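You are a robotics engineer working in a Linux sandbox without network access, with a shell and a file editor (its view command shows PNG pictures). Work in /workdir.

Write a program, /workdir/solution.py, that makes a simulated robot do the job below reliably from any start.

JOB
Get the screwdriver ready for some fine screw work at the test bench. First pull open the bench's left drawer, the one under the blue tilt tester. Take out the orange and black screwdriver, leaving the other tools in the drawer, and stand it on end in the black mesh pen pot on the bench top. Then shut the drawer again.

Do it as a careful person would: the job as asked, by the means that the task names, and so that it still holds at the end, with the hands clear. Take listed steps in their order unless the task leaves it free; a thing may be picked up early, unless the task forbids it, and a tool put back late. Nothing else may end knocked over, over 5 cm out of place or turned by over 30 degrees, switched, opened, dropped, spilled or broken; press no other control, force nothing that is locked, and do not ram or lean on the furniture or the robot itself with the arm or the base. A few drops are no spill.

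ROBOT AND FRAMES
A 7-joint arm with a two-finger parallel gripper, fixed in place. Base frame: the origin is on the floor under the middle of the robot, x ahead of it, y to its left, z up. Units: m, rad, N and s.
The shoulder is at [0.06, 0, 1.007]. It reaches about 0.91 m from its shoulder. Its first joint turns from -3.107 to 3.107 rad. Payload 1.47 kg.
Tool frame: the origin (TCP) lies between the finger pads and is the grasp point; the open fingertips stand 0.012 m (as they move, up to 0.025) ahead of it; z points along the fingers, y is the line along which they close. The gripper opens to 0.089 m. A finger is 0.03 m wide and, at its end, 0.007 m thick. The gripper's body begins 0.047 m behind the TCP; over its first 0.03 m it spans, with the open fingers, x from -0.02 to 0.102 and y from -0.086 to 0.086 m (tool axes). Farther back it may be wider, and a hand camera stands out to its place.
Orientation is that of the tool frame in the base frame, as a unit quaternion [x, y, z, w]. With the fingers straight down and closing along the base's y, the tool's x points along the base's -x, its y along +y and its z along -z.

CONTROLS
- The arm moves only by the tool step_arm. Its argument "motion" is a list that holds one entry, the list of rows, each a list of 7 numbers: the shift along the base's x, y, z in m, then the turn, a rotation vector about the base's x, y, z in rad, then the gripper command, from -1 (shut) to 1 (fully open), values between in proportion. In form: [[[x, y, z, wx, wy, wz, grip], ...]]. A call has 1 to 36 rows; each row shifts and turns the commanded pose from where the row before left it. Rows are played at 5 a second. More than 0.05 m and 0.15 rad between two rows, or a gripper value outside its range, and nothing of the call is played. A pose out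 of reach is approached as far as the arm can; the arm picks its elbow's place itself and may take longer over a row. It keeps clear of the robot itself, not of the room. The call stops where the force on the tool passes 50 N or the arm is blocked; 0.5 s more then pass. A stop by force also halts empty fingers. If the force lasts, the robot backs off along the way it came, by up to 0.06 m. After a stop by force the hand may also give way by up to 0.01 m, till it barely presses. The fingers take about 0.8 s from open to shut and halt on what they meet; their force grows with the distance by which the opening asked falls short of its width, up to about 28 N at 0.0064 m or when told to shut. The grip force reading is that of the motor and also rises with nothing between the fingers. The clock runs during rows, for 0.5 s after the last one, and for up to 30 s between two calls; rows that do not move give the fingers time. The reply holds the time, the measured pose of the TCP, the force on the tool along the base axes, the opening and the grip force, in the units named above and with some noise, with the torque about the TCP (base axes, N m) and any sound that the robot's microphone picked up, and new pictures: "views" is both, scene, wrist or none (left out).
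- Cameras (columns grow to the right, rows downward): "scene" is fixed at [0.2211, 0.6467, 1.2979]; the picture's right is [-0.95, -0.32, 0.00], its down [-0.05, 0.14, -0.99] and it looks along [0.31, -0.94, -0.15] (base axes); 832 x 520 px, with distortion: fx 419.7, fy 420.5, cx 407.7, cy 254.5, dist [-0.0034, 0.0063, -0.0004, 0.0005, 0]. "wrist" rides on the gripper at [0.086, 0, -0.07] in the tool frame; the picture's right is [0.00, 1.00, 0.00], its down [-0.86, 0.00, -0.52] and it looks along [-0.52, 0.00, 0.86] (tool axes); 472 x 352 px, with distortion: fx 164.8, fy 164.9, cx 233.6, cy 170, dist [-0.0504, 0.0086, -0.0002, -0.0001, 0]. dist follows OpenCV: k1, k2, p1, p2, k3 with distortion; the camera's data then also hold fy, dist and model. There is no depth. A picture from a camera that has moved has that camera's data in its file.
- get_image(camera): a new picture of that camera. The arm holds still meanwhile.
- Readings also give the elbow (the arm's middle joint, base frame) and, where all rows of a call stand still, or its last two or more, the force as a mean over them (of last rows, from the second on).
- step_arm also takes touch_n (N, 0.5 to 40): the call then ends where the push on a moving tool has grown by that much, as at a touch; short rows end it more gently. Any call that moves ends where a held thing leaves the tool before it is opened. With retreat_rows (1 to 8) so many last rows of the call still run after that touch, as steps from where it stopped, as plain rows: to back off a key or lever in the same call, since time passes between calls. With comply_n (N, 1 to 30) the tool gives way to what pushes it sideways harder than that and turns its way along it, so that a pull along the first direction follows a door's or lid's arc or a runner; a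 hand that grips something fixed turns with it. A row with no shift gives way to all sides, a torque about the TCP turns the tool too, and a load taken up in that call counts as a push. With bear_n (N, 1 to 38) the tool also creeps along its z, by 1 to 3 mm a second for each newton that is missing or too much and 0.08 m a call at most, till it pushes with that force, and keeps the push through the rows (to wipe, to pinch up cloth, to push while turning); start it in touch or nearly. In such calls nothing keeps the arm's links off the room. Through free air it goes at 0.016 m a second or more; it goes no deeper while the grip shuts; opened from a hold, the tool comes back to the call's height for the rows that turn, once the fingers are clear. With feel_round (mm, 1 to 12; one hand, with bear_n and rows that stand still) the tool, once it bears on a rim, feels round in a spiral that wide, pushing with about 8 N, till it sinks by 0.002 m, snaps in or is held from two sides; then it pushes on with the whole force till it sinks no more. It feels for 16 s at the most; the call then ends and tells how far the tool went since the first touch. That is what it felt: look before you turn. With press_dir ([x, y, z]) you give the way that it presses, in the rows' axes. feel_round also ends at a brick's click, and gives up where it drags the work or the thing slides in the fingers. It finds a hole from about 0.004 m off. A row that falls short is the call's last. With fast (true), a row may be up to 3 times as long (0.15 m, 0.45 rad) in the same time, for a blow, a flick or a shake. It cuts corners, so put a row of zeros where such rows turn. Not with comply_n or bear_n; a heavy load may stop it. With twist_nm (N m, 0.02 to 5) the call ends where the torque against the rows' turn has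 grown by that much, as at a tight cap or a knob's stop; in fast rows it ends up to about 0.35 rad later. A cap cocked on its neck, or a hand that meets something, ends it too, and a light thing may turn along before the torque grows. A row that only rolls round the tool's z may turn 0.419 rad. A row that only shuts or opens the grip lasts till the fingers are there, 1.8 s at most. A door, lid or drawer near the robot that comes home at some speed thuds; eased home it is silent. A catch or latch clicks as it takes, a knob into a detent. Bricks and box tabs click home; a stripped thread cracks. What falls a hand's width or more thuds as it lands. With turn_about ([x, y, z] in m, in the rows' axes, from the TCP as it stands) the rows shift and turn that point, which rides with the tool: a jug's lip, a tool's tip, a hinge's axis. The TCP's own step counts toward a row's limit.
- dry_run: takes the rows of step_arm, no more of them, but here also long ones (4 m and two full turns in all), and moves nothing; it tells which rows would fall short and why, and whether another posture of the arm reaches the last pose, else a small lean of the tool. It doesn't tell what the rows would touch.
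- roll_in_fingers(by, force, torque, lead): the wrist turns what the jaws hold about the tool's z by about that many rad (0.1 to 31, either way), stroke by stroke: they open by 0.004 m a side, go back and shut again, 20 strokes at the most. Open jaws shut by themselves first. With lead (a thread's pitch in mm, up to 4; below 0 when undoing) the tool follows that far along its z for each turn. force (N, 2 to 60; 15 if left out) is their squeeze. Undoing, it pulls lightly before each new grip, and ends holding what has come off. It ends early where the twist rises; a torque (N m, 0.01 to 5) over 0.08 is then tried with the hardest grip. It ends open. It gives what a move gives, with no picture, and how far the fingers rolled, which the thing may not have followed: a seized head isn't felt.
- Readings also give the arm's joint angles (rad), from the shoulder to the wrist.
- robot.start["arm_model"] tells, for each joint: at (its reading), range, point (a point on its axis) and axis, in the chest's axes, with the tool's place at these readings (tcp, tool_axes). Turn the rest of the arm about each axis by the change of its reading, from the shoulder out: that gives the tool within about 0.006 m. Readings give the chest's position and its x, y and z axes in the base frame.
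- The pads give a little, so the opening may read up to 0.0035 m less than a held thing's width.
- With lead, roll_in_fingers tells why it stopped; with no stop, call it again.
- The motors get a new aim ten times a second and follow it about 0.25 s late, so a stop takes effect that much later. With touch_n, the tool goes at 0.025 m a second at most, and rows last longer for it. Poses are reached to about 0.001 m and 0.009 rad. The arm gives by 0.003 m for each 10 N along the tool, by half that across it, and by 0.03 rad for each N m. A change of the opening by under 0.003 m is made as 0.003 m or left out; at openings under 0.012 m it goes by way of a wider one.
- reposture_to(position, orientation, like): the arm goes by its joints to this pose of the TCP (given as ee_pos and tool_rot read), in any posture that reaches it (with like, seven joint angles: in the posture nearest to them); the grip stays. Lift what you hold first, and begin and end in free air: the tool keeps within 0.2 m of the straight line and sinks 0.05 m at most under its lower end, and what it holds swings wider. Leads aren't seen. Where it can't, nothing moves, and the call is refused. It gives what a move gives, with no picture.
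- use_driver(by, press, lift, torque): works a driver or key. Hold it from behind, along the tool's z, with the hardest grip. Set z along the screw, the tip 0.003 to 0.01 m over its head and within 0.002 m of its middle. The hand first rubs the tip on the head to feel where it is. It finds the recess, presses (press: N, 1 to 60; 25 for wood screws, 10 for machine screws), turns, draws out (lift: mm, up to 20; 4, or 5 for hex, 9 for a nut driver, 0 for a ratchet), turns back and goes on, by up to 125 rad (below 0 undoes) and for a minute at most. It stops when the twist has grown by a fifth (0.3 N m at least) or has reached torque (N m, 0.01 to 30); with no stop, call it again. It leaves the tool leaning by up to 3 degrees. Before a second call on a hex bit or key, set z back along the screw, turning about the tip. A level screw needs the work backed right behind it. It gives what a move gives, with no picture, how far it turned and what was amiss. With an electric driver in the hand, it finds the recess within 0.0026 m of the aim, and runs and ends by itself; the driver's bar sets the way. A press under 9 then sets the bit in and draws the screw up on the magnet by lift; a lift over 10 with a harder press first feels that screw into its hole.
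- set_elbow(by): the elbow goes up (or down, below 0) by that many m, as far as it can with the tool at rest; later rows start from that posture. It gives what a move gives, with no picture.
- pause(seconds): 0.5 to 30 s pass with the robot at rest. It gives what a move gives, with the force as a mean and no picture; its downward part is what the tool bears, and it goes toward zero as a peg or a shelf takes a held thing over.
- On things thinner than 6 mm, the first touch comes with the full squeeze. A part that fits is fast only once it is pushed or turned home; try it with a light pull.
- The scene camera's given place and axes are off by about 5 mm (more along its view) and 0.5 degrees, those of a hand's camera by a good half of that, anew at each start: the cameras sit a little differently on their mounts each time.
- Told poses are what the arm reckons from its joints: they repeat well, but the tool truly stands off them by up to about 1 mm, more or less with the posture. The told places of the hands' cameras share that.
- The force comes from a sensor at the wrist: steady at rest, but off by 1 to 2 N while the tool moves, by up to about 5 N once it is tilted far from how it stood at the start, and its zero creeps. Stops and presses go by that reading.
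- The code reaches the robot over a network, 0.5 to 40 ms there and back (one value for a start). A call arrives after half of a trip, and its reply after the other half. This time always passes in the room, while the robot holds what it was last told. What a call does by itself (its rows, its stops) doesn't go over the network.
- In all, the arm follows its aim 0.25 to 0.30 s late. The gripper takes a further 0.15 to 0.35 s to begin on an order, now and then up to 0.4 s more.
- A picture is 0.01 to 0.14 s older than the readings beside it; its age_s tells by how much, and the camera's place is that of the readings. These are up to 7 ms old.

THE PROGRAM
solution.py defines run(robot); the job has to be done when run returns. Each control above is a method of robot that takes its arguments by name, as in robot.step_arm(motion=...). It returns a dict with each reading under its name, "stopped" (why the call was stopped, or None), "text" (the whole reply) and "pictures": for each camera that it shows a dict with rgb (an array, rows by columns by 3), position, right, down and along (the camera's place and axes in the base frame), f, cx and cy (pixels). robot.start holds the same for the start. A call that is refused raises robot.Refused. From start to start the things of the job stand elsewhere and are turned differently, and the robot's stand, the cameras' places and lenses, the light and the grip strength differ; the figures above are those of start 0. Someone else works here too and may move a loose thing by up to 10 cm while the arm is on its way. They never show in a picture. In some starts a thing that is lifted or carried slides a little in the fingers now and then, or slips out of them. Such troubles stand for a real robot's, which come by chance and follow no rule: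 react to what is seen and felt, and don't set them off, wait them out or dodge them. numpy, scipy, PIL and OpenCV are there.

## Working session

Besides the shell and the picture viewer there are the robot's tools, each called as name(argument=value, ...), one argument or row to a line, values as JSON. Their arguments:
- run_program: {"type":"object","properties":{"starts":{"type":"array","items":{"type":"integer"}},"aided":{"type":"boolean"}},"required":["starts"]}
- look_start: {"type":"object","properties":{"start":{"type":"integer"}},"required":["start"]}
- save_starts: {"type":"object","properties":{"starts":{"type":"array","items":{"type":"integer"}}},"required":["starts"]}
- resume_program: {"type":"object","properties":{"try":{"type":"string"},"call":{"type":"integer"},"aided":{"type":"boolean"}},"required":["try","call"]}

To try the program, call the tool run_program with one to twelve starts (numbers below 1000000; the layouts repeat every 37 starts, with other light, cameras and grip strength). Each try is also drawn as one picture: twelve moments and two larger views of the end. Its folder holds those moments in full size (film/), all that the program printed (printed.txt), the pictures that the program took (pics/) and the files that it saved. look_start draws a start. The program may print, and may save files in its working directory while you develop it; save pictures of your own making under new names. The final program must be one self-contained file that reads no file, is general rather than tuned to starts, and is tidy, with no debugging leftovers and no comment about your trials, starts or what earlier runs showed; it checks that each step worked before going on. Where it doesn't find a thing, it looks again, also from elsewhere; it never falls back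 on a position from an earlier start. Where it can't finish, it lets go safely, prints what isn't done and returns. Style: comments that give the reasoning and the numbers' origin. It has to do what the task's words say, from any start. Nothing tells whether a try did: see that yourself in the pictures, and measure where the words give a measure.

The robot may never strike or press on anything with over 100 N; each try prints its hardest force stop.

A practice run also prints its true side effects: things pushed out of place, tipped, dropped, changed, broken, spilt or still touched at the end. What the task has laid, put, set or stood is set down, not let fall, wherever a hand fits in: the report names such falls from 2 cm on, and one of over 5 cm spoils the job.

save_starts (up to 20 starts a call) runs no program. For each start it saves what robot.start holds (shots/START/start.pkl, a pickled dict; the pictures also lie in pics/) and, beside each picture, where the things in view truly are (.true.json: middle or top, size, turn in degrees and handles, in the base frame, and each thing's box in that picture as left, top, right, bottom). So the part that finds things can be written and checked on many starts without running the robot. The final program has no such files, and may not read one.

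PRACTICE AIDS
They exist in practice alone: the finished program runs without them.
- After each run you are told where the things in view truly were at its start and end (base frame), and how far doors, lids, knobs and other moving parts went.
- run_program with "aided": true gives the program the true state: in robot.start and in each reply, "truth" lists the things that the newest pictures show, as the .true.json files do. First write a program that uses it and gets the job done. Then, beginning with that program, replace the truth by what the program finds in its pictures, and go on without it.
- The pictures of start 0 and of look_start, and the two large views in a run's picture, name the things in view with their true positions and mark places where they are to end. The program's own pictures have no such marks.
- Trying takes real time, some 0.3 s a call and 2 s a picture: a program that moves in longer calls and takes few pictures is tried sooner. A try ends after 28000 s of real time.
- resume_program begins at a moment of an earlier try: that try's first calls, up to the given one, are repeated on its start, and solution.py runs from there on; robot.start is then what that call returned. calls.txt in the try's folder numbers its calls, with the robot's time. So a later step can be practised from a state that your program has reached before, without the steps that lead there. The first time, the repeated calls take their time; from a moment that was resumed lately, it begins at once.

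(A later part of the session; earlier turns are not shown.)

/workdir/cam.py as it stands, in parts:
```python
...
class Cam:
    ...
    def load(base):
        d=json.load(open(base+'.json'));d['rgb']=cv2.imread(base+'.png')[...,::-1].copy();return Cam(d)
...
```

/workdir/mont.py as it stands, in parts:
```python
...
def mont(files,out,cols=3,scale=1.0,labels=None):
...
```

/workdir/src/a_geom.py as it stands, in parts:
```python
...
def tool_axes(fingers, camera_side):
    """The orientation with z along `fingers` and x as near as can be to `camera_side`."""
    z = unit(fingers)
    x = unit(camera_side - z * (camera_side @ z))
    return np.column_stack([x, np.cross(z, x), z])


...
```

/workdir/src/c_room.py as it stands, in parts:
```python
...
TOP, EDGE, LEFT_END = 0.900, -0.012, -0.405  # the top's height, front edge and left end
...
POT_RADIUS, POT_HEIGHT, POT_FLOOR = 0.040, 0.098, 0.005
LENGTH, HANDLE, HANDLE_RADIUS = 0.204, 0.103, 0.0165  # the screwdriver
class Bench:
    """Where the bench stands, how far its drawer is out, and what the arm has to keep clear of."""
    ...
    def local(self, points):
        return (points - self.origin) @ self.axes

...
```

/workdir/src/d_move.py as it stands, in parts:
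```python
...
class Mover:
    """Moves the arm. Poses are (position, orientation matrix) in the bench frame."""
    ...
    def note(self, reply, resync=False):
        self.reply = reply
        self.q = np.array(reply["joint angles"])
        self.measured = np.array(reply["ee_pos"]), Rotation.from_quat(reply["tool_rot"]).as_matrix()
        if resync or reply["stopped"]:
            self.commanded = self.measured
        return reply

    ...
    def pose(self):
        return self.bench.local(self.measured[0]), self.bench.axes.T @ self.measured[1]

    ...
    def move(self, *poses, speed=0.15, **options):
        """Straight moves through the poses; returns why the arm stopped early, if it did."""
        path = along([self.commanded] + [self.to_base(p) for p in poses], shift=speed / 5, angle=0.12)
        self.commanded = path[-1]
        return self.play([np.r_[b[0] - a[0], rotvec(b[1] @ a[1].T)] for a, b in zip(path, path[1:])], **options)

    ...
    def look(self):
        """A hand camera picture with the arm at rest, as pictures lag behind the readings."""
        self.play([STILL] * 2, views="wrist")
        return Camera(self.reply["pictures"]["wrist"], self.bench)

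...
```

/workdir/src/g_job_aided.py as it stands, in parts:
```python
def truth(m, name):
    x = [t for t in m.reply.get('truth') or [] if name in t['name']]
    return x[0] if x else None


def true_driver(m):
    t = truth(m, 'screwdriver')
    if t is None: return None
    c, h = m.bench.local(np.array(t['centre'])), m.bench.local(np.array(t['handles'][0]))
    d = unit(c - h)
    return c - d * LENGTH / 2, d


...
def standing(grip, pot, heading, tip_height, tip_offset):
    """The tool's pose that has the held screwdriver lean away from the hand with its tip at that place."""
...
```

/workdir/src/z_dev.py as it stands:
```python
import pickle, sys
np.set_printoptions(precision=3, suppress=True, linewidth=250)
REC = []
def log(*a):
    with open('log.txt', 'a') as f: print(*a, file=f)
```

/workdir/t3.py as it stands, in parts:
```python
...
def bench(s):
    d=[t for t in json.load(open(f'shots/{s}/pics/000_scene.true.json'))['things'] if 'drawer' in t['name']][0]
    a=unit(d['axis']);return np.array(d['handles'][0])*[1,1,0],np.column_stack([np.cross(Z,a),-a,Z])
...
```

```bash
cd /workdir; cat src/d_move.py src/e_cam.py src/g_job_aided.py
```

```text
class Trouble(Exception):
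    """A step did not work."""


OPEN = 0.0888
STILL = [0.0] * 6


class Mover:
    """Moves the arm. Poses are (position, orientation matrix) in the bench frame."""

    def __init__(self, robot):
        self.robot, self.arm = robot, Arm(robot.start)
        self.bench = None
        self.asked_width = OPEN
        self.body = np.array([s for s in hand_spheres(0.05) if s[3] > 0.012])
        self.note(robot.start, resync=True)

    def note(self, reply, resync=False):
        self.reply = reply
        self.q = np.array(reply["joint angles"])
        self.measured = np.array(reply["ee_pos"]), Rotation.from_quat(reply["tool_rot"]).as_matrix()
        if resync or reply["stopped"]:
            self.commanded = self.measured
        return reply

    def to_base(self, pose):
        return self.bench.to_base(pose) if self.bench else pose

    @property
    def pose(self):
        return self.bench.local(self.measured[0]), self.bench.axes.T @ self.measured[1]

    @property
    def width(self):
        return self.reply["width"]

    def play(self, rows, **options):
        grip = float(np.clip(2 * self.asked_width / OPEN - 1, -1, 1))
        for first in range(0, len(rows), 36):
            part = [[*map(float, row), grip] for row in rows[first:first + 36]]
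            reply = self.robot.step_arm(motion=[part], **options)
            self.note(reply)
            if reply["stopped"]:
                break
        return reply["stopped"]

    def move(self, *poses, speed=0.15, **options):
        """Straight moves through the poses; returns why the arm stopped early, if it did."""
        path = along([self.commanded] + [self.to_base(p) for p in poses], shift=speed / 5, angle=0.12)
        self.commanded = path[-1]
        return self.play([np.r_[b[0] - a[0], rotvec(b[1] @ a[1].T)] for a, b in zip(path, path[1:])], **options)

    def reach(self, *poses, **options):
        """A move that has to get to its end."""
        stopped = self.move(*poses, **options)
        if stopped or np.linalg.norm(self.measured[0] - self.commanded[0]) > 0.008:
            self.commanded = self.measured
            raise Trouble(f"the hand did not get there ({stopped or 'out of reach'})")

    def grip(self, width):
        self.asked_width = width
        self.play([STILL] * 3)

    def look(self):
        """A hand camera picture with the arm at rest, as pictures lag behind the readings."""
        self.play([STILL] * 2, views="wrist")
        return Camera(self.reply["pictures"]["wrist"], self.bench)

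    def ease(self, trail, blocks, hand=None):
        """How comfortable rows of postures are at their worst: 1 is ample, below 0 will not do."""
        count, steps, _ = trail.shape
        Q = trail.reshape(-1, 7)
        p, R, _, _ = self.arm.forward(Q)
        links, radii = self.arm.link_spheres(Q)
        body = p[:, None] + self.body[:, :3] @ R.transpose(0, 2, 1)
        # The spheres are up to 0.02 m too big where the arm folds, and up to 0.02 m too small elsewhere.
        marks = [(self.arm.joint_room(Q) - 0.03) / 0.25,
                 (self.arm.own_gap(links, radii, body, self.body[:, 3]) + 0.015) / 0.05]
        if self.bench:
            marks.append((gap(self.bench.local(links), radii, blocks) - 0.02) / 0.04)
            if hand is not None:
                centres = self.bench.local(p[:, None] + hand[:, :3] @ R.transpose(0, 2, 1))
                marks.append((gap(centres, hand[:, 3], blocks) - 0.008) / 0.015)
        else:
            marks.append((p[:, 2] - 1.12) / 0.05)  # nothing is known of the room: stay above all furniture
        return np.minimum.reduce(marks).reshape(count, steps).min(1)

    def rate(self, Q, poses, blocks):
        """The ease of a path of straight moves when begun in each of the postures Q."""
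        trail, strain = self.arm.follow(Q, along([self.to_base(p) for p in poses]))
        # Near a singular posture the joints race, and the arm may come out on another branch.
        return np.minimum(self.ease(trail, blocks), (0.4 - strain) / 0.15)

    def route(self, goal, blocks):
        """Postures through which the joints can run straight to the goal, or None."""
        hand = hand_spheres(self.asked_width)

        def ease(starts, ends):
            share = np.linspace(0, 1, 24)[1:, None]
            return self.ease(starts[:, None] * (1 - share) + ends[:, None] * share, blocks, hand)

        here = self.q[None]
        needed = min(0.3, self.ease(here[None], blocks, hand)[0] - 0.05)
        if ease(here, goal[None])[0] > needed:
            return [goal]
        spread = np.linspace(0.2, 1.0, 120)[:, None] * np.random.default_rng(1).normal(size=(120, 7))
        vias = (self.q + goal) / 2 + spread
        vias = vias[self.ease(vias[:, None], blocks, hand) > 0.5]
        if len(vias):
            fine = np.minimum(ease(np.tile(here, (len(vias), 1)), vias), ease(vias, np.tile(goal, (len(vias), 1))))
            if fine.max() > needed:
                return [vias[np.argmax(fine > needed)], goal]
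        return None

    def swing(self, postures):
        """Goes by the joints, in pieces short enough that the tool keeps to the way that was checked."""
        for goal in postures:
            pieces = int(np.ceil(np.abs(goal - self.q).max() / 1.0))
            for q in np.linspace(self.q, goal, pieces + 1)[1:]:
                p, R, _, _ = self.arm.forward(q[None])
                self.note(self.robot.reposture_to(position=p[0].tolist(), like=q.tolist(),
                                                  orientation=Rotation.from_matrix(R[0]).as_quat().tolist()))
                self.commanded = self.measured
                log('   swing', q, self.q - q, self.reply['t'], self.reply['stopped'], self.reply['text'][:100] if self.reply['text'][0] != 't' else '')  # DEV

    def begin(self, options, blocks=None, enough=0.25):
        """Of the (cost, poses) options, goes to the start of the best in a posture that lasts; returns its index."""
        around = self.bench.blocks() if self.bench else None
        found = []
        for index, (cost, poses) in sorted(enumerate(options), key=lambda o: o[1][0]):
            if found and cost > sorted(f[0] for f in found)[:4][-1]:
                break
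            first = self.to_base(poses[0])
            near, strain = self.arm.follow(self.q[None], between(self.measured, first))
            Q = np.vstack([near[strain < 1, -1], self.arm.postures(first)])
            if not len(Q):
                continue
            ease = self.rate(Q, poses, around if blocks is None else blocks)
            total = cost + 3 * (1 - np.minimum(ease, 1)) + 0.25 * np.linalg.norm(Q - self.q, axis=1)
            found += [(total[k], index, Q[k], ease[k]) for k in np.argsort(total)[:6] if ease[k] > enough]
        for total, index, q, ease in sorted(found, key=lambda f: f[0])[:12]:
            way = self.route(q, around)
            if way:
                log('begin', index, len(options), 'cost %.2f total %.2f ease %.2f' % (options[index][0], total, ease), q, len(way))  # DEV
                try:
                    self.swing(way)
                    return index
                except self.robot.Refused:
                    log('refused')  # DEV
                    continue
        return None
class Camera:
    """A picture with its camera's place, in the bench frame (or the base frame, with no bench)."""

    def __init__(self, picture, bench=None):
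        self.picture = picture
        self.position = np.array(picture["position"], float)
        self.axes = np.array([picture["right"], picture["down"], picture["along"]], float)
        if bench:
            self.position, self.axes = bench.local(self.position), self.axes @ bench.axes
        self.focal = np.array([picture["f"], picture.get("fy", picture["f"])])
        self.centre = np.array([picture["cx"], picture["cy"]])
        self.dist = np.array(picture.get("dist", np.zeros(5)), float)
def truth(m, name):
    x = [t for t in m.reply.get('truth') or [] if name in t['name']]
    return x[0] if x else None


def true_driver(m):
    t = truth(m, 'screwdriver')
    if t is None: return None
    c, h = m.bench.local(np.array(t['centre'])), m.bench.local(np.array(t['handles'][0]))
    d = unit(c - h)
    return c - d * LENGTH / 2, d


def snap(m, label):
    cam = m.look()
    REC.append((label, cam.picture, m.reply.get('truth'), m.bench.place if m.bench else None, m.bench.opened if m.bench else 0, m.measured, m.width))
    if m.bench:
        d, p = true_driver(m), truth(m, 'pot')
        P, R = m.pose
        log('SNAP', label, 'tcp', P, 'drv', d, 'inhand', d and ((d[0] - P) @ R, d[1] @ R), 'pot', p and (m.bench.local(np.array(p['centre'])), p['tilt']))
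    return cam


def pitched(degrees, camera_side=Z, yaw=0):
    """Fingers towards the bench, so many degrees below level, then turned about the vertical."""
    ahead = turn(X, -degrees)
    return turn(Z, yaw) @ ahead @ tool_axes(Y, camera_side)


BY_HAND = 0.14


def by_handle(m, goal):
    b = m.bench
    options = []
    for side in (X, -X):
        for yaw in (0, -12, 12, -24, 24):
            R = pitched(12, side, yaw)
            a, e = Z * BAR - Y * b.opened - R[:, 2] * 0.003, Z * BAR - Y * goal - R[:, 2] * 0.003
            options.append((abs(yaw) / 30, [(a - R[:, 2] * 0.06, R), (a, R), (e, R), (e - R[:, 2] * 0.05, R)]))
    m.grip(0.036)
    pre, at, end, away = options[m.begin(options)][1]
    m.reach(pre)
    snap(m, 'handle')
    m.reach((at[0] - at[1][:, 2] * 0.03, at[1]))
    m.reach(at, touch_n=6)
    m.grip(0)
    log('width', m.width)
    if goal > 0:
        m.move(end, speed=0.06, comply_n=10)
    else:
        m.move((end[0] - Y * 0.015, end[1]), speed=0.06, comply_n=10)
        m.commanded = m.measured
        m.move((m.pose[0] + Y * 0.025, m.pose[1]), touch_n=10, speed=0.02)
    m.commanded = m.measured
    log('slid', m.pose[0], m.width, m.reply['text'][:400])
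    b.opened = goal
    m.grip(0.036)
    m.reach((m.pose[0] - at[1][:, 2] * 0.05, at[1]))


def by_panel(m, goal):
    b = m.bench
    options = []
    mid = (PANEL_FACE + PANEL_BACK) / 2
    play = np.sign(goal - b.opened) * 0.006
    for side in (X, -X):
        for x in (0, -0.1, -0.2):
            R = tool_axes(-Z, side)
            a, e = np.array([x, mid - b.opened, PANEL_TOP - 0.002]), np.array([x, mid - goal - play, PANEL_TOP - 0.002])
            options.append((abs(x) * 4, [(a + Z * 0.06, R), (a, R), (e, R), (e + Z * 0.06 + Y * play, R)]))
    m.grip(0.042)
    was = b.opened
    b.opened = max(goal, was); blocks = b.blocks(); b.opened = was
    pre, at, end, away = options[m.begin(options, blocks)][1]
    m.reach(pre)
    snap(m, 'panel')
    m.reach((at[0] + Z * 0.03, at[1]))
    m.reach(at, touch_n=6)
    m.grip(0.032)
    m.reach(end, speed=0.07)
    log('slid', m.pose[0], m.width, m.reply['contact_force'])
    b.opened = goal
    m.reach((end[0] + Y * play, end[1]), away)
    snap(m, 'panel after')


def driver_spheres(butt, d):
    return np.vstack([beads(butt + d * 0.015, butt + d * (HANDLE - 0.012), HANDLE_RADIUS, 0.013, 6),
                      beads(butt + d * HANDLE, butt + d * (LENGTH - 0.004), 0.004, n=9)])


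LEAN = 12


def standing(grip, pot, heading, tip_height, tip_offset):
    """The tool's pose that has the held screwdriver lean away from the hand with its tip at that place."""
    butt, d = grip
    want = turn(Z, heading) @ turn(X, -LEAN) @ tool_axes(-Z, Y)
    R = want @ tool_axes(d, Z).T
    tip = np.r_[pot, tip_height] + turn(Z, heading) @ Y * tip_offset
    return tip - R @ (butt + d * LENGTH), R


def grasps(b, butt, d):
    across = unit(np.cross(Z, d))
    blocks = b.blocks()
    hand = hand_spheres(0.044)
    out = []
    for side in (-1, 1):
        for theta in (-20, -10, 0, 10, 20):
            for roll in (0, -8, 8, -15, 15, -22, 22):
                for s in (0.05, 0.035, 0.065):
                    R = turn(d, roll) @ turn(across, -theta) @ tool_axes(-Z, side * d)
                    centre = butt + d * s
                    tips = hand[hand[:, 2] > -0.005]
                    low = ((tips[:, :3] @ R.T)[:, 2] - tips[:, 3]).min()
                    back = max(0.006, (FLOOR + 0.003 - centre[2] - low) / -R[2, 2])
                    if back > 0.021: continue
                    p = centre - R[:, 2] * back
                    pre = (p - R[:, 2] * 0.11, R)
                    g = path_gap([pre, (p - R[:, 2] * 0.03, R), (p, R)], hand, np.delete(blocks, 10, 0))
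                    if g < 0.003 or path_gap([(p, R)], hand[hand[:, 3] > 0.012], blocks) < 0.005: continue
                    cost = (side > 0) * 2 + abs(theta - 10) / 25 + abs(roll) / 12 + abs(s - 0.05) * 20 + max(0, 0.016 - g) * 150
                    out.append((cost, pre, (p, R), (side, theta, roll, s, round(back, 4), round(g, 4))))
    return sorted(out, key=lambda o: o[0])


def carry_paths(b, at, grip):
    p, R = at
    up = (p + Z * 0.025, R)
    ends = np.array([p + R @ grip[0], p + R @ (grip[0] + grip[1] * LENGTH)])
    out = min(0, EDGE - 0.05 - ends[:, 1].max(), -0.1 - p[1])
    clear = (p + Z * 0.03 + Y * out - R[:, 2] * 0.01, R)
    lifted = (np.r_[clear[0][:2], 0.92] - R[:, 2] * [0.03, 0.03, 0], R)
    for heading in (0, 25, -25, 50, -50):
        over = standing(grip, b.pot, heading, TOP + POT_HEIGHT + 0.025, -0.01)
        hover = (over[0] - turn(Z, heading) @ Y * 0.11, over[1])
        down = standing(grip, b.pot, heading, TOP + POT_FLOOR, 0.01)
        away = (down[0] - down[1][:, 2] * 0.07, down[1])
        flat = turn(Z, heading) @ turn(X, -90 + LEAN) @ turn(Z, -heading) @ over[1]
        stage = np.array([(p[0] + hover[0][0]) / 2, -0.19, 1.0])
        w = rotvec(flat @ R.T)
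        ways = [w] + ([w - unit(w) * 2 * np.pi] if np.linalg.norm(w) > 2.0 else [])
        for w in ways:
            half = ((lifted[0] + stage) / 2 + Z * 0.02, Rotation.from_rotvec(w / 2).as_matrix() @ R)
            yield abs(heading) / 60 + np.linalg.norm(w) / 6, heading, [up, clear, lifted, half, (stage, flat), hover, over, down, away]


def run(robot):
    try:
        job(robot)
    finally:
        pickle.dump(REC, open('rec.pkl', 'wb'))


def job(robot):
    m = Mover(robot)
    t = truth(m, 'drawer'); a = unit(t['axis'])
    real = Bench(*t['handles'][0][:2], round(np.degrees(np.arctan2(a[1], a[0])) - 270))
    real.pot = real.local(np.array(truth(m, 'pot')['centre']))[:2]
    sh = m.arm.shoulder
    out = unit((m.measured[0] - sh) * [1, 1, 0])
    m.begin([(0, [(sh * [1, 1, 0] + out * 0.42 + Z * 1.25, tool_axes(out - Z * 0.9, Z))])])
    snap(m, 'survey')
    m.bench = b = real
    for x, y, z, pitch in ((-0.05, -0.17, 1.12, 45), (-0.02, -0.17, 0.93, 22)):
        m.begin([(abs(yaw) / 30, [(np.array([x, y, z]), pitched(pitch, Z, yaw))]) for yaw in (0, -15, 15, -30)])
        snap(m, 'bench')
    by_handle(m, BY_HAND)
    by_panel(m, 0.413)
    m.grip(OPEN)
    for attempt in range(3):
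        m.grip(OPEN)
        for x, y, z, R in ((0, -0.25, 1.02, pitched(62, Z)), (-0.12, -0.27, 0.95, pitched(65, Z))):
            m.begin([(abs(yaw) / 30, [(np.array([x, y, z]), turn(Z, yaw) @ R)]) for yaw in (0, -15, 15, -30, 30)])
            snap(m, 'drawer')
            drv = true_driver(m)
            if truth(m, 'pot'): b.pot = b.local(np.array(truth(m, 'pot')['centre']))[:2]
        if drv is None or drv[0][2] > 0.8:
            log('not in drawer'); break
        options, info = [], []
        for cost, pre, at, tag in grasps(b, *drv)[:12]:
            grip = (drv[0] - at[0]) @ at[1], drv[1] @ at[1]
            for more, heading, path in carry_paths(b, at, grip):
                load = np.vstack([m.body, driver_spheres(*grip)])
                if path_gap(path[2:6], load, b.blocks()) > 0.015 and path_gap([at] + path[:3], load, np.delete(b.blocks(), 10, 0)) > 0.002 and path_gap(path[5:], m.body, b.blocks()) > 0.005:
                    options.append((cost + more, [pre, at] + path)); info.append((tag, heading, grip))
        m.grip(0.044)
        k = m.begin(options)
        if k is None:
            log('NO PLAN', len(options)); return
        tag, heading, grip = info[k]; log('grasp', tag, heading)
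        pre, at, up, clear, lifted, half, stage, hover, over, down, away = options[k][1]
        m.reach(pre); snap(m, 'pre')
        now = true_driver(m)
        if np.linalg.norm(now[0] - drv[0]) > 0.004: log('MOVED'); continue
        m.reach((at[0] - at[1][:, 2] * 0.03, at[1])); snap(m, 'pre2')
        if np.linalg.norm(true_driver(m)[0] - drv[0]) > 0.004: log('MOVED2'); m.reach(pre); continue
        log(m.move(at, touch_n=5))
        m.grip(0); log('width', m.width, m.reply['contact_force']); snap(m, 'gripped')
        lost = False
        for name, ps in (('lifted', [up, clear, lifted]), ('stage', [half, stage]), ('hover', [hover])):
            log(m.move(*ps), m.width, m.q, m.reply['text'][-200:] if m.reply['stopped'] else ''); snap(m, name)
            if m.width < 0.02: lost = True; log('LOST'); break
        if lost:
            m.reach((m.pose[0] + Z * 0.05, m.pose[1])); continue
        if truth(m, 'pot'): b.pot = b.local(np.array(truth(m, 'pot')['centre']))[:2]
        now = true_driver(m); P, R = m.pose
        grip = (now[0] - P) @ R, now[1] @ R
        log(m.move(standing(grip, b.pot, heading, TOP + POT_HEIGHT + 0.025, -0.01), speed=0.1)); snap(m, 'over')
        if m.width < 0.02: log('LOST'); continue
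        log(m.move(standing(grip, b.pot, heading, TOP + POT_FLOOR + 0.015, -0.01), touch_n=4)); snap(m, 'in')
        log(m.move(standing(grip, b.pot, heading, TOP + POT_FLOOR + 0.012, 0.009), speed=0.04))
        log(m.move(standing(grip, b.pot, heading, TOP - 0.008, 0.009), touch_n=2.5, speed=0.01), m.reply['contact_force']); snap(m, 'down')
        m.grip(0.05); snap(m, 'let go')
        m.grip(0.07)
        m.reach((m.pose[0] - m.pose[1][:, 2] * 0.08, m.pose[1]), speed=0.06); snap(m, 'away')
        break
    by_panel(m, BY_HAND)
    by_handle(m, 0)
    m.begin([(abs(yaw) / 30, [(np.array([0.1, -0.17, 1.12]), pitched(35, Z, yaw))]) for yaw in (0, -15, 15, -30)])
    snap(m, 'end')
    log('END', truth(m, 'screwdriver'))
```

View /workdir/start0/pics/000_scene.png

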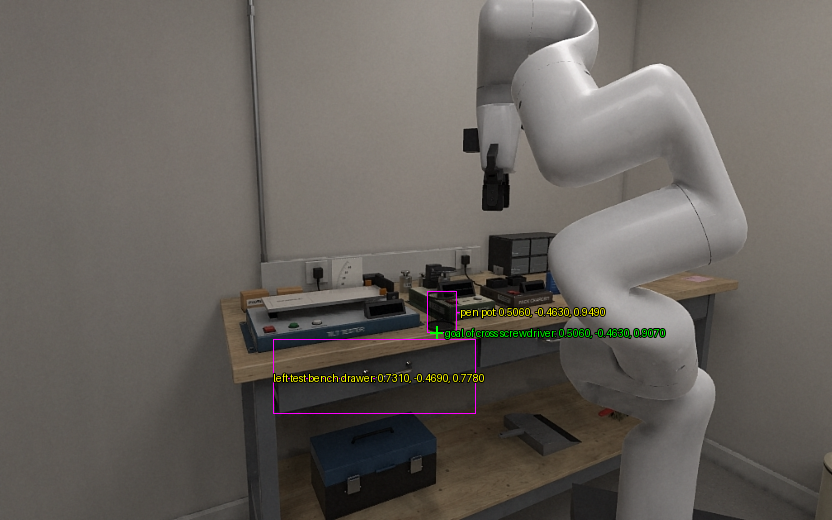

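```bash
cd /workdir; ls runs/007_start5 runs/007_start5/film | head -50; cat runs/007_start5/log.txt | cut -c1-260; cat mont.py cam.py; cat runs/007_start5/calls.txt | cut -c1-100 | sed -n 50,100p
```

```text
runs/007_start5:
calls.txt
film
film.png
log.txt
pics
printed.txt
rec.pkl
solution.py

runs/007_start5/film:
00_0s.png
01_17s.png
02_28s.png
03_46s.png
04_57s.png
05_74s.png
06_95s.png
07_113s.png
08_126s.png
09_151s.png
10_170s.png
11_196s.png
begin 0 1 cost 0.00 total 0.65 ease 1.89 [-0.01  -0.8   -0.388  2.198 -0.599  0.918  0.435] 1
begin 0 4 cost 0.00 total 0.25 ease 2.48 [-0.402 -0.21  -0.747  2.067 -0.77   0.601  0.886] 1
SNAP bench tcp [-0.05  -0.17   1.121] drv None inhand None pot (array([0.155, 0.019, 0.949]), 0)
begin 0 4 cost 0.00 total 0.50 ease 2.33 [-0.104  0.707 -1.158  2.546  0.117 -0.753  0.657] 1
SNAP bench tcp [-0.02 -0.17  0.93] drv None inhand None pot (array([0.155, 0.019, 0.949]), 0)
begin 5 10 cost 0.00 total 0.35 ease 1.14 [-0.344  1.698 -1.234  2.051  0.199 -0.855 -0.13 ] 1
SNAP handle tcp [-0.    -0.061  0.811] drv None inhand None pot (array([0.155, 0.019, 0.949]), 0)
width 0.0112
slid [-0.    -0.143  0.799] 0.0112 t: 33.1
ee_pos: [0.1853, -0.5732, 0.7992]
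tool_rot: [0.777, -0.002, 0.001, 0.629]
contact_force: [-2.9, -0.7, -1.1]
wrist_torque: [-0.7, -0.3, 0.1]
width: 0.0112
finger_force: 24.6
joint angles: [-0.15, 1.667, -1.107, 2.325, 0.328, -0.949, -0.171]
elbow: [0.3389, -0.0899, 0.9551]
joints allow a turn about the tool's z of: [6.283, -3.491]
chest position: [0.0, 0.0001, 1.0071]
chest axes: [[1.0, 0.0
begin 3 6 cost 0.00 total 0.82 ease 1.58 [-1.121  0.648 -0.366  1.319  0.232  1.216 -1.5  ] 2
SNAP panel tcp [-0.    -0.092  0.916] drv (array([-0.116, -0.005,  0.762]), array([-0.522,  0.853,  0.   ])) inhand (array([0.115, 0.088, 0.154]), array([0.522, 0.853, 0.001])) pot (array([0.155, 0.019, 0.949]), 0)
slid [-0.    -0.371  0.857] 0.0324 [-0.3, -3.1, 1.3]
SNAP panel after tcp [ 0.    -0.366  0.916] drv (array([-0.115, -0.277,  0.762]), array([-0.53 ,  0.848,  0.   ])) inhand (array([0.114, 0.089, 0.154]), array([ 0.53 ,  0.848, -0.003])) pot (array([0.155, 0.019, 0.949]), 0)
begin 0 5 cost 0.00 total 0.43 ease 2.01 [-1.237 -0.289 -0.03   2.36  -0.26   0.617  0.48 ] 1
SNAP drawer tcp [-0.   -0.25  1.02] drv (array([-0.115, -0.277,  0.762]), array([-0.53 ,  0.848,  0.   ])) inhand (array([-0.145, -0.114,  0.215]), array([ 0.748, -0.533,  0.395])) pot (array([0.155, 0.019, 0.949]), 0)
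begin 0 5 cost 0.00 total 0.13 ease 2.67 [-1.181 -0.065  0.167  2.298 -0.407  0.57   0.866] 1
SNAP drawer tcp [-0.12 -0.27  0.95] drv (array([-0.115, -0.277,  0.762]), array([-0.53 ,  0.848,  0.   ])) inhand (array([-0.086,  0.005,  0.168]), array([ 0.771, -0.526,  0.359])) pot (array([0.155, 0.019, 0.949]), 0)
begin 0 101 cost 0.73 total 1.67 ease 1.13 [ 0.102  1.423 -1.764  1.951  1.494  1.578  2.286] 2
grasp (-1, 10, 0, 0.065, np.float64(0.0133), np.float64(0.0217)) 0
SNAP pre tcp [-0.138 -0.24   0.884] drv (array([-0.115, -0.277,  0.762]), array([-0.53 ,  0.848,  0.   ])) inhand (array([0.064, 0.001, 0.112]), array([-0.984, -0.004,  0.176])) pot (array([0.155, 0.019, 0.949]), 0)
SNAP pre2 tcp [-0.146 -0.229  0.804] drv (array([-0.115, -0.277,  0.762]), array([-0.53 ,  0.848,  0.   ])) inhand (array([ 0.064, -0.   ,  0.032]), array([-0.985, -0.005,  0.171])) pot (array([0.155, 0.019, 0.949]), 0)
None
width 0.0328 [0.3, 1.0, 0.0]
SNAP gripped tcp [-0.148 -0.225  0.775] drv (array([-0.115, -0.277,  0.762]), array([-0.53 ,  0.848,  0.   ])) inhand (array([0.064, 0.   , 0.002]), array([-0.985, -0.005,  0.171])) pot (array([0.155, 0.019, 0.949]), 0)
None 0.0328 [ 0.072  1.306 -1.768  1.862  1.384  1.56   2.321] 
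SNAP lifted tcp [-0.144 -0.231  0.92 ] drv (array([-0.111, -0.283,  0.907]), array([-0.53 ,  0.848,  0.   ])) inhand (array([0.064, 0.   , 0.002]), array([-0.985, -0.005,  0.171])) pot (array([0.155, 0.019, 0.949]), 0)
None 0.0328 [-0.48   0.89  -1.487  1.381  0.838  1.791 -0.291] 
SNAP stage tcp [ 0.002 -0.191  1.   ] drv (array([ 0.003, -0.128,  0.988]), array([-0., -1.,  0.])) inhand (array([0.064, 0.001, 0.001]), array([-0.985, -0.004,  0.17 ])) pot (array([0.155, 0.019, 0.949]), 0)
None 0.0328 [-0.103  0.731 -1.803  1.988  1.822  0.574 -1.262] 
SNAP hover tcp [ 0.154 -0.086  1.165] drv (array([ 0.154, -0.06 ,  1.223]), array([ 0.   , -0.213, -0.977])) inhand (array([0.063, 0.   , 0.002]), array([-0.985, -0.005,  0.172])) pot (array([0.155, 0.019, 0.949]), 0)
None
SNAP over tcp [0.154 0.025 1.165] drv (array([0.154, 0.051, 1.223]), array([ 0.   , -0.213, -0.977])) inhand (array([0.063, 0.001, 0.002]), array([-0.987, -0.007,  0.162])) pot (array([0.155, 0.019, 0.949]), 0)
None
SNAP in tcp [0.154 0.025 1.062] drv (array([0.154, 0.05 , 1.12 ]), array([ 0.   , -0.21 , -0.978])) inhand (array([0.063, 0.   , 0.002]), array([-0.986, -0.007,  0.165])) pot (array([0.155, 0.019, 0.949]), 0)
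None
stopped in row 9: the force on the tool changed by as much as was asked; the commanded pose now lies on the row's line, as far along as the tool got [-1.3, 1.3, -2.9]
SNAP down tcp [0.154 0.044 1.048] drv (array([0.154, 0.07 , 1.106]), array([ 0.   , -0.213, -0.977])) inhand (array([0.063, 0.001, 0.002]), array([-0.987, -0.006,  0.161])) pot (array([0.155, 0.019, 0.949]), 0)
SNAP let go tcp [0.154 0.044 1.048] drv (array([0.155, 0.129, 1.071]), array([ 0.   , -0.758, -0.652])) inhand (array([0.053, 0.002, 0.07 ]), array([-0.888, -0.009, -0.459])) pot (array([0.155, 0.019, 0.949]), 0)
SNAP away tcp [ 0.153 -0.03   1.078] drv (array([0.155, 0.129, 1.071]), array([ 0.   , -0.758, -0.652])) inhand (array([0.053, 0.002, 0.15 ]), array([-0.891, -0.014, -0.454])) pot (array([0.155, 0.019, 0.949]), 0)
begin 3 6 cost 0.00 total 0.48 ease 1.57 [ 0.472  0.976 -1.94   2.391  0.91   1.363 -1.962] 1
SNAP panel tcp [ 0.    -0.365  0.916] drv None inhand None pot (array([0.155, 0.019, 0.949]), 0)
slid [ 0.    -0.087  0.856] 0.032 [-0.2, 2.1, 0.7]
SNAP panel after tcp [ 0.    -0.092  0.916] drv None inhand None pot (array([0.155, 0.019, 0.949]), 0)
begin 0 10 cost 0.00 total 0.98 ease 1.02 [-0.238  0.658 -0.851  2.475 -2.635  0.944 -1.239] 1
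SNAP handle tcp [ 0.    -0.202  0.811] drv (array([0.155, 0.129, 1.071]), array([ 0.   , -0.758, -0.652])) inhand (array([ 0.154, -0.323,  0.27 ]), array([ 0.002,  0.797, -0.605])) pot (array([0.155, 0.019, 0.949]), 0)
width 0.0112
slid [-0.     0.001  0.799] 0.0108 t: 181.6
ee_pos: [0.1852, -0.7167, 0.7989]
tool_rot: [0.002, 0.777, -0.629, 0.003]
contact_force: [-1.1, 2.2, -1.8]
wrist_torque: [-0.6, -0.15, 0.44]
width: 0.0108
finger_force: 24.8
joint angles: [-0.707, 1.045, -0.744, 1.679, -2.77, 0.614, -1.154]
elbow: [0.2439, -0.204, 1.121]
joints allow a turn about the tool's z of: [5.585, -3.316]
chest position: [0.0, 0.0002, 1.0071]
chest axes: [[1.0, 0.0
begin 0 4 cost 0.00 total 0.82 ease 1.96 [ 0.012 -1.108 -1.061  2.247 -1.683  1.03   1.037] 2
SNAP end tcp [ 0.1  -0.17  1.12] drv (array([0.155, 0.129, 1.071]), array([ 0.   , -0.758, -0.652])) inhand (array([0.131, 0.056, 0.273]), array([-0.969, -0.001, -0.245])) pot (array([0.155, 0.019, 0.949]), 0)
END {'name': 'cross screwdriver', 'centre': [0.03, -0.768, 1.004], 'size': [0.204, 0.034, 0.031], 'yaw': 90.0, 'tilt': 42, 'foot_top_z': [0.924, 1.085], 'handles': [[0.03, -0.811, 1.041]]}
import sys,cv2,numpy as np
def mont(files,out,cols=3,scale=1.0,labels=None):
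    ims=[cv2.imread(f) if isinstance(f,str) else f for f in files]
    ims=[cv2.resize(i,None,fx=scale,fy=scale,interpolation=cv2.INTER_AREA if scale<1 else cv2.INTER_CUBIC) for i in ims]
    h=max(i.shape[0] for i in ims);w=max(i.shape[1] for i in ims)
    rows=(len(ims)+cols-1)//cols
    M=np.zeros((rows*h,cols*w,3),np.uint8)
    for k,i in enumerate(ims):
        if labels: cv2.putText(i,str(labels[k]),(5,18),0,0.55,(0,255,255),1)
        M[k//cols*h:k//cols*h+i.shape[0],k%cols*w:k%cols*w+i.shape[1]]=i
    cv2.imwrite(out,M)
import numpy as np, json, cv2
class Cam:
    def __init__(s,d):
        s.p=np.array(d['position'],float);s.R=np.array([d['right'],d['down'],d['along']],float)
        s.K=np.array([[d['f'],0,d['cx']],[0,d.get('fy',d['f']),d['cy']],[0,0,1]]);s.D=np.array(d.get('dist',[0]*5),float)
        s.rgb=d.get('rgb')
    @staticmethod
    def load(base):
        d=json.load(open(base+'.json'));d['rgb']=cv2.imread(base+'.png')[...,::-1].copy();return Cam(d)
    def ray(s,uv):
        n=cv2.undistortPointsIter(np.array(uv,float).reshape(-1,1,2),s.K,s.D,None,None,(3,50,1e-9)).reshape(-1,2)
        r=np.c_[n,np.ones(len(n))]@s.R
        return r/np.linalg.norm(r,axis=1)[:,None]
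    def proj(s,P):
        c=(np.asarray(P,float)-s.p)@s.R.T;x=c[...,0]/c[...,2];y=c[...,1]/c[...,2];r=x*x+y*y
        k1,k2,p1,p2,k3=s.D;f=1+r*(k1+r*(k2+r*k3))
        return np.stack([s.K[0,0]*(x*f+2*p1*x*y+p2*(r+2*x*x))+s.K[0,2],s.K[1,1]*(y*f+p1*(r+2*y*y)+2*p2*x*y)+s.K[1,2]],-1)
def tri(obs):
    A=np.zeros((3,3));b=np.zeros(3)
    for c,uv in obs:
        r=c.ray([uv])[0];M=np.eye(3)-np.outer(r,r);A+=M;b+=M@c.p
    return np.linalg.solve(A,b)
def ortho(c,o,ex,ey,xr,yr,res):
    xs=np.arange(xr[0],xr[1],res);ys=np.arange(yr[0],yr[1],res)
    P=o+xs[None,:,None]*ex+ys[:,None,None]*ey
    uv=c.proj(P).astype(np.float32); uv[((P-c.p)@c.R[2])<=0.01]=-10
    return cv2.remap(c.rgb,uv[...,0],uv[...,1],cv2.INTER_CUBIC)
50 68.6 s reposture_to
51 69.3 s step_arm
52 71.0 s reposture_to
53 71.8 s step_arm
54 72.8 s step_arm
55 74.0 s reposture_to
56 74.8 s step_arm
57 75.8 s step_arm
58 78.5 s step_arm
59 89.5 s reposture_to
60 90.3 s step_arm
61 91.8 s reposture_to
62 92.6 s step_arm
63 95.2 s reposture_to
64 96.8 s step_arm
65 97.5 s step_arm
66 98.5 s step_arm
67 99.7 s step_arm
68 100.7 s step_arm
69 102.5 s step_arm
70 104.3 s step_arm
71 105.2 s step_arm
72 107.0 s step_arm
73 108.0 s step_arm
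74 113.0 s step_arm
75 114.0 s step_arm
76 117.0 s step_arm
77 118.0 s step_arm
78 119.8 s step_arm
79 120.7 s step_arm
80 125.4 s step_arm
81 126.4 s step_arm
82 127.6 s step_arm
83 129.9 s step_arm
84 130.9 s step_arm
85 132.7 s step_arm
86 133.7 s step_arm
87 135.4 s step_arm
88 137.4 s step_arm
89 138.4 s step_arm
90 140.0 s step_arm
91 141.8 s reposture_to
92 142.6 s step_arm
93 144.0 s reposture_to
94 144.8 s step_arm
95 145.6 s step_arm
96 146.6 s step_arm
97 147.4 s step_arm
98 149.2 s step_arm
99 151.1 s step_arm
100 155.7 s step_arm
```

```bash
cd /workdir; cat > recmont.py <<'EOF'
import pickle,sys,numpy as np
from mont import mont
def show(run,out,sel=None,cols=4,scale=0.85):
    R=pickle.load(open(f'runs/{run}/rec.pkl','rb'))
    if sel is not None: R=[r for i,r in enumerate(R) if i in sel or r[0] in sel]
    mont([r[1]['rgb'][...,::-1].copy() for r in R],out,cols,scale,[r[0] for r in R])
if __name__=='__main__':
    show(sys.argv[1],'v/m.png',[int(a) if a.isdigit() else a for a in sys.argv[2:]] or None)
EOF
python3 recmont.py 007_start5 0 1 2 3 6 7 8 9 10 11 12 13 14 15 16 17 18 22
```

```text
(no output)
```

View /workdir/v/m.png

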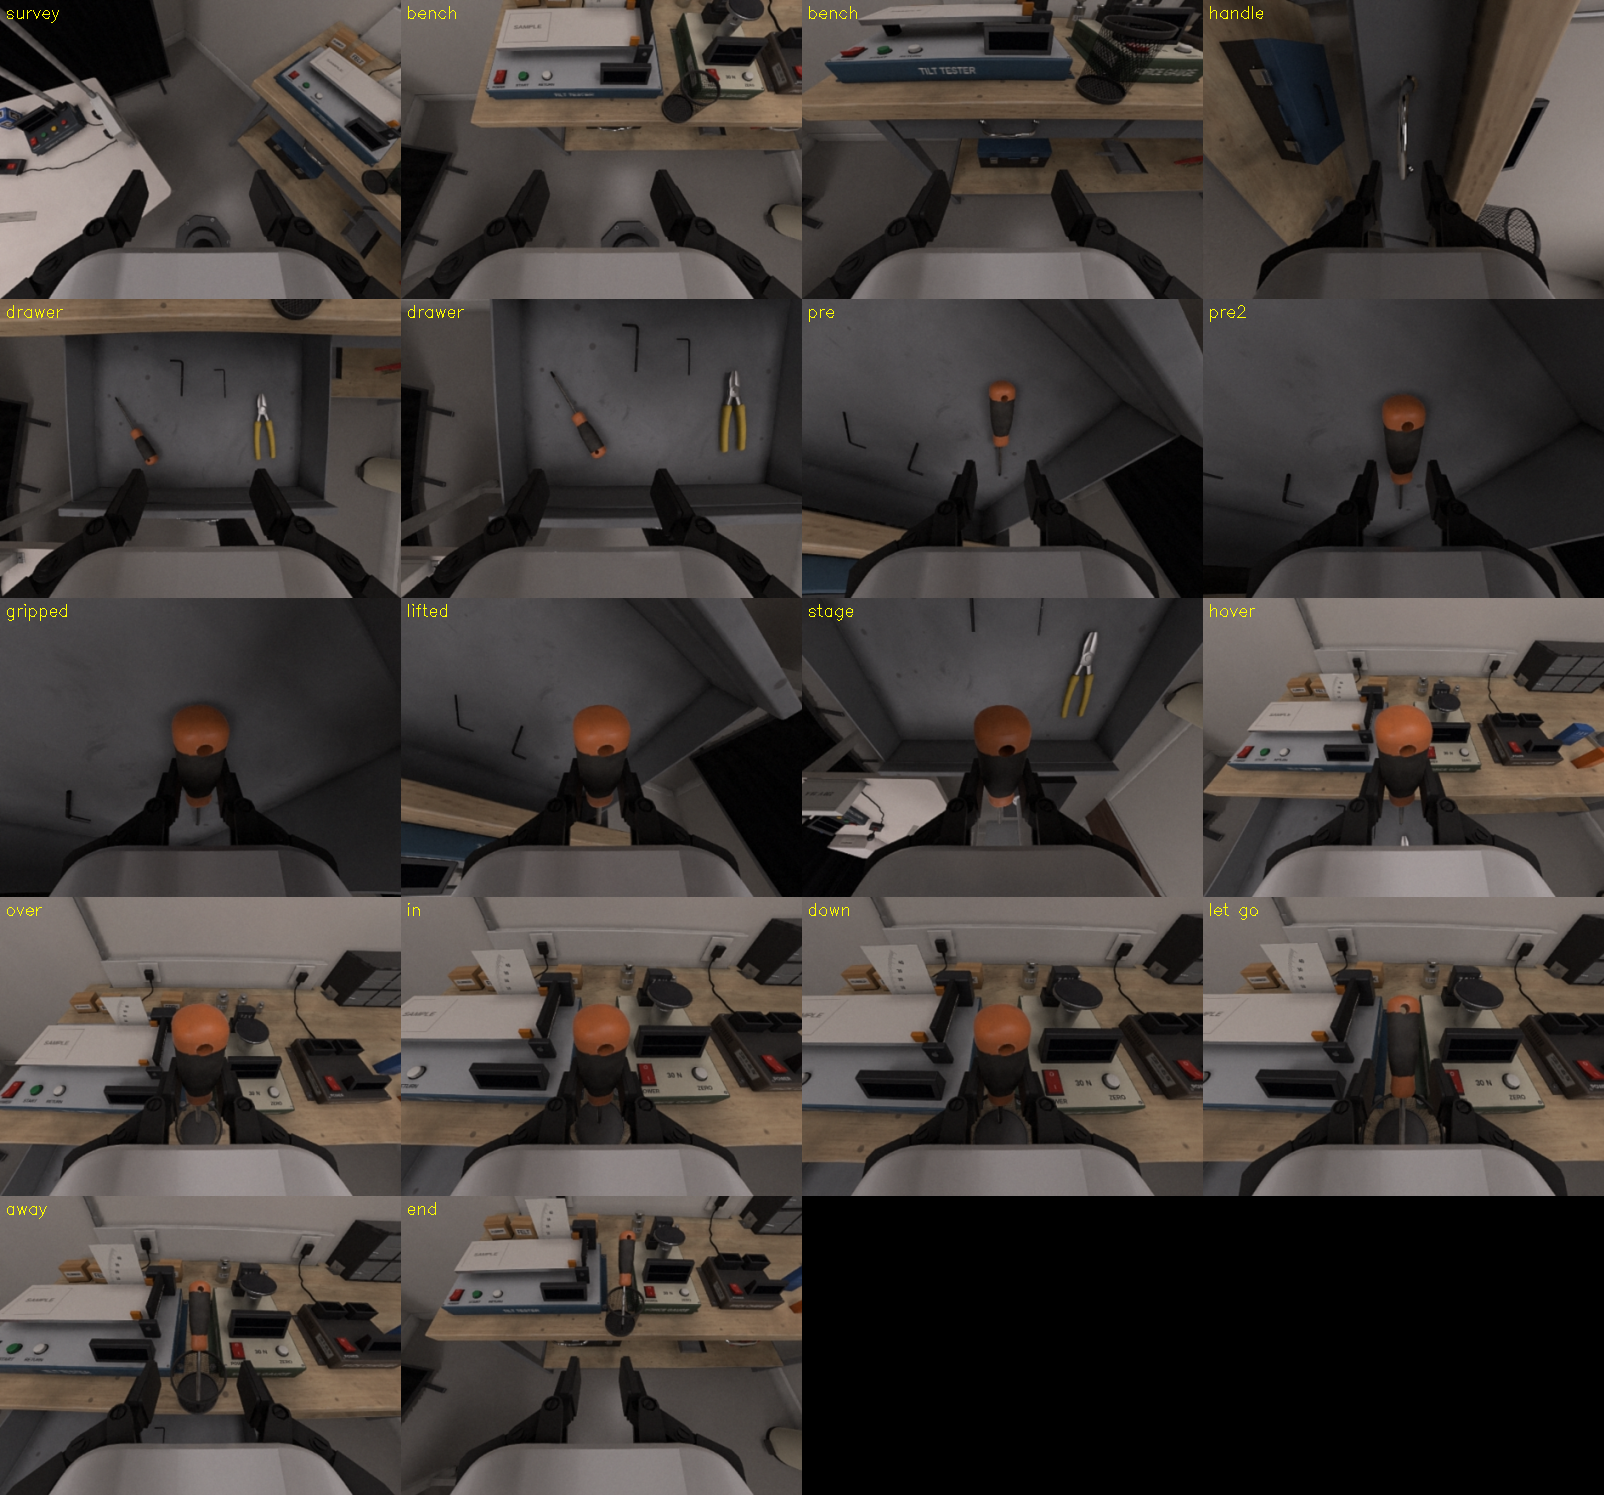

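```bash
cd /workdir; grep -h -E "SNAP (down|let go|away|end)|stopped" runs/007_start1/log.txt runs/007_start9/log.txt runs/007_start3/log.txt | sed -E 's/inhand.*pot/pot/' | cut -c1-200
cat > src/x2.py <<'EOF'

def setup(robot, s):
    st = pickle.load(open(f'/workdir/shots/{s}/start.pkl', 'rb'))
    now = robot.start
    class Fake: start = st
    m = Mover(Fake); m.robot = robot; m.note(now, resync=True)
    R = pickle.load(open(f'/workdir/runs/007_start{s}/rec.pkl', 'rb'))
    m.bench = Bench(*R[-1][3]); m.bench.opened = 0.413; m.bench.pot = np.array([0.155, 0.019])
    return m

def state(m, label):
    m.look()
    butt, d = true_driver(m); p = truth(m, 'pot'); c = m.bench.local(np.array(p['centre']))
    tip = butt + d * LENGTH
    log('  %-8s' % label, 'lean %.1f' % np.degrees(np.arccos(abs(d[2]))), 'd', d, 'tip-pot', tip - np.r_[c[:2], TOP], 'pot', c, p['tilt'], 'F', m.reply['contact_force'], m.width)
    m.bench.pot = c[:2]
    return butt, d

def run(robot):
    global LEAN
    m = setup(robot, 5); b = m.bench
    m.asked_width = 0
    for lean, off in ((12, 0.014), (7, 0.018), (4, 0.022), (7, 0.023), (15, 0.008), (0, 0.0)):
        LEAN = lean
        log('TRIAL', lean, off)
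        butt, d = state(m, 'start'); P, R = m.pose
        grip = (butt - P) @ R, d @ R
        if (butt + d * LENGTH)[2] > 1.0:
            m.move(standing(grip, b.pot, 0, TOP + POT_HEIGHT + 0.025, -0.0), speed=0.1)
        m.move(standing(grip, b.pot, 0, TOP + POT_FLOOR + 0.02, 0.0), speed=0.06)
        m.move(standing(grip, b.pot, 0, TOP + POT_FLOOR + 0.008, off), speed=0.03)
        log(m.move(standing(grip, b.pot, 0, TOP - 0.008, off), touch_n=2.0, speed=0.004))
        state(m, 'down')
        m.grip(0.045); state(m, 'let go')
        robot.pause(seconds=20)
        butt, d = state(m, '20 s')
        m.grip(0.08)
        want = tool_axes(d, m.pose[1][:, 2])
        R = want @ tool_axes(grip[1], Z).T
        p = butt - R @ grip[0]
        m.move((p, R), speed=0.05)
        m.grip(0)
        m.move((p - d * 0.01, R), speed=0.03)
EOF
(cat src/a_geom.py src/z_dev.py src/b_arm.py src/c_room.py src/d_move.py src/e_cam.py src/g_job_aided.py src/x2.py) > solution.py
```

```text
stopped in row 8: the force on the tool changed by as much as was asked; the commanded pose now lies on the row's line, as far along as the tool got [-0.3, 0.2, 0.7]
SNAP down tcp [0.154 0.05  1.081] drv (array([0.153, 0.07 , 1.106]), array([ 0.018, -0.196, -0.98 ])) pot (array([0.155, 0.019, 0.949]), 0)
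SNAP let go tcp [0.154 0.05  1.081] drv (array([0.153, 0.072, 1.106]), array([ 0.018, -0.213, -0.977])) pot (array([0.155, 0.019, 0.949]), 0)
SNAP away tcp [ 0.154 -0.019  1.122] drv (array([0.153, 0.072, 1.106]), array([ 0.018, -0.213, -0.977])) pot (array([0.155, 0.019, 0.949]), 0)
SNAP end tcp [ 0.1  -0.17  1.12] drv (array([0.153, 0.072, 1.106]), array([ 0.018, -0.213, -0.977])) pot (array([0.155, 0.019, 0.949]), 0)
stopped in row 9: the force on the tool changed by as much as was asked; the commanded pose now lies on the row's line, as far along as the tool got [0.0, -0.1, 0.2]
SNAP down tcp [0.154 0.044 1.08 ] drv (array([0.155, 0.069, 1.106]), array([ 0.   , -0.201, -0.979])) pot (array([0.155, 0.019, 0.949]), 0)
SNAP let go tcp [0.154 0.044 1.08 ] drv (array([0.153, 0.073, 1.105]), array([ 0.   , -0.225, -0.974])) pot (array([0.155, 0.019, 0.949]), 0)
SNAP away tcp [ 0.154 -0.03   1.108] drv (array([0.153, 0.073, 1.105]), array([ 0.   , -0.225, -0.974])) pot (array([0.155, 0.019, 0.949]), 0)
SNAP end tcp [ 0.1  -0.17  1.12] drv (array([0.153, 0.073, 1.105]), array([ 0.   , -0.225, -0.974])) pot (array([0.155, 0.019, 0.949]), 0)
stopped in row 8: the force on the tool changed by as much as was asked; the commanded pose now lies on the row's line, as far along as the tool got [0.7, -0.6, 0.2]
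SNAP down tcp [0.154 0.04  1.045] drv (array([0.154, 0.068, 1.106]), array([ 0.   , -0.196, -0.981])) pot (array([0.155, 0.019, 0.949]), 0)
SNAP let go tcp [0.155 0.04  1.045] drv (array([0.17 , 0.125, 1.073]), array([-0.142, -0.726, -0.673])) pot (array([0.155, 0.018, 0.949]), 0)
SNAP away tcp [ 0.155 -0.038  1.063] drv (array([0.17 , 0.125, 1.073]), array([-0.142, -0.726, -0.673])) pot (array([0.155, 0.018, 0.949]), 0)
SNAP end tcp [ 0.1  -0.17  1.12] drv (array([0.17 , 0.125, 1.073]), array([-0.142, -0.726, -0.673])) pot (array([0.155, 0.018, 0.949]), 0)
```

resume_program(
  try="007_start5",
  call=77,
  aided=true,
)

```text
start 5: the program ran to its end; ended at 349 s after 79 calls; force stops 0; side effects: screwdriver is still touched; picture: runs/009_start5/film.png
truly, at the start (base frame, m): left test bench drawer middle [0.185, -0.899, 0.778], slid to 0.0 (shut 0.0, open 0.415); pen pot middle [0.03, -0.735, 0.949], turned -90.0 degrees
truly, at the end (base frame, m): left test bench drawer middle [0.185, -0.486, 0.778], slid to 0.4132 (shut 0.0, open 0.415); cross screwdriver middle [0.033, -0.747, 1.016], turned 174.0 degrees; pen pot middle [0.033, -0.747, 0.949], turned -97.0 degrees; gauge power switch middle [-0.05, -0.806, 0.95], turned to -7.0 degrees (shut -7.0, open 7.0); zero key middle [-0.145, -0.806, 0.948], slid to -0.0 (shut 0.0, open 0.005); gauge pad middle [-0.1, -0.934, 1.018], slid to -0.0 (shut 0.0, open 0.02); black battery pack middle [-0.1, -1.008, 0.986], turned 180.0 degrees; tilt plate middle [0.283, -0.92, 0.978], turned to -0.0 degrees (shut 0.0, open 45.0); return key middle [0.365, -0.806, 0.943], slid to -0.0 (shut 0.0, open 0.005); charger power switch middle [-0.305, -0.826, 0.945], turned to -7.0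 degrees (shut -7.0, open 7.0); thick hex key middle [0.243, -0.662, 0.749], turned -92.0 degrees; start key middle [0.425, -0.806, 0.943], slid to -0.0 (shut 0.0, open 0.005); large test weight middle [-0.06, -1.15, 0.941], turned 180.0 degrees; cork-soled sample block middle [0.13, -1.16, 0.929], turned 178.0 degrees; medium test weight middle [-0.14, -1.16, 0.933], turned 180.0 degrees
truly, parts that move: left test bench drawer slides from 0 (shut) to 415 (open) mm: 0 at the start, 0 to 413.2 on the way, 413.2 at the end; return key slides from 0 (shut) to 5 (open) mm: -0 at the start, -0 to -0 on the way, -0 at the end; start key slides from 0 (shut) to 5 (open) mm: -0 at the start, -0 to -0 on the way, -0 at the end; tilt tester power switch turns from -7 (shut) to 7 (open) degrees: -7 at the start, -7 to -7 on the way, -7 at the end; tilt plate turns from 0 (shut) to 45 (open) degrees: -0 at the start, -0 to -0 on the way, -0 at the end; gauge pad slides from 0 (shut) to 20 (open) mm: -0 at the start, -0 to -0 on the way, -0 at the end; gauge power switch turns from -7 (shut) to 7 (open) degrees: -7 at the start, -7 to -7 on the way, -7 at the end; zero key slides from 0 (shut) to 5 (open) mm: -0 at the start, -0 to -0 on the way, -0 at the end
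```

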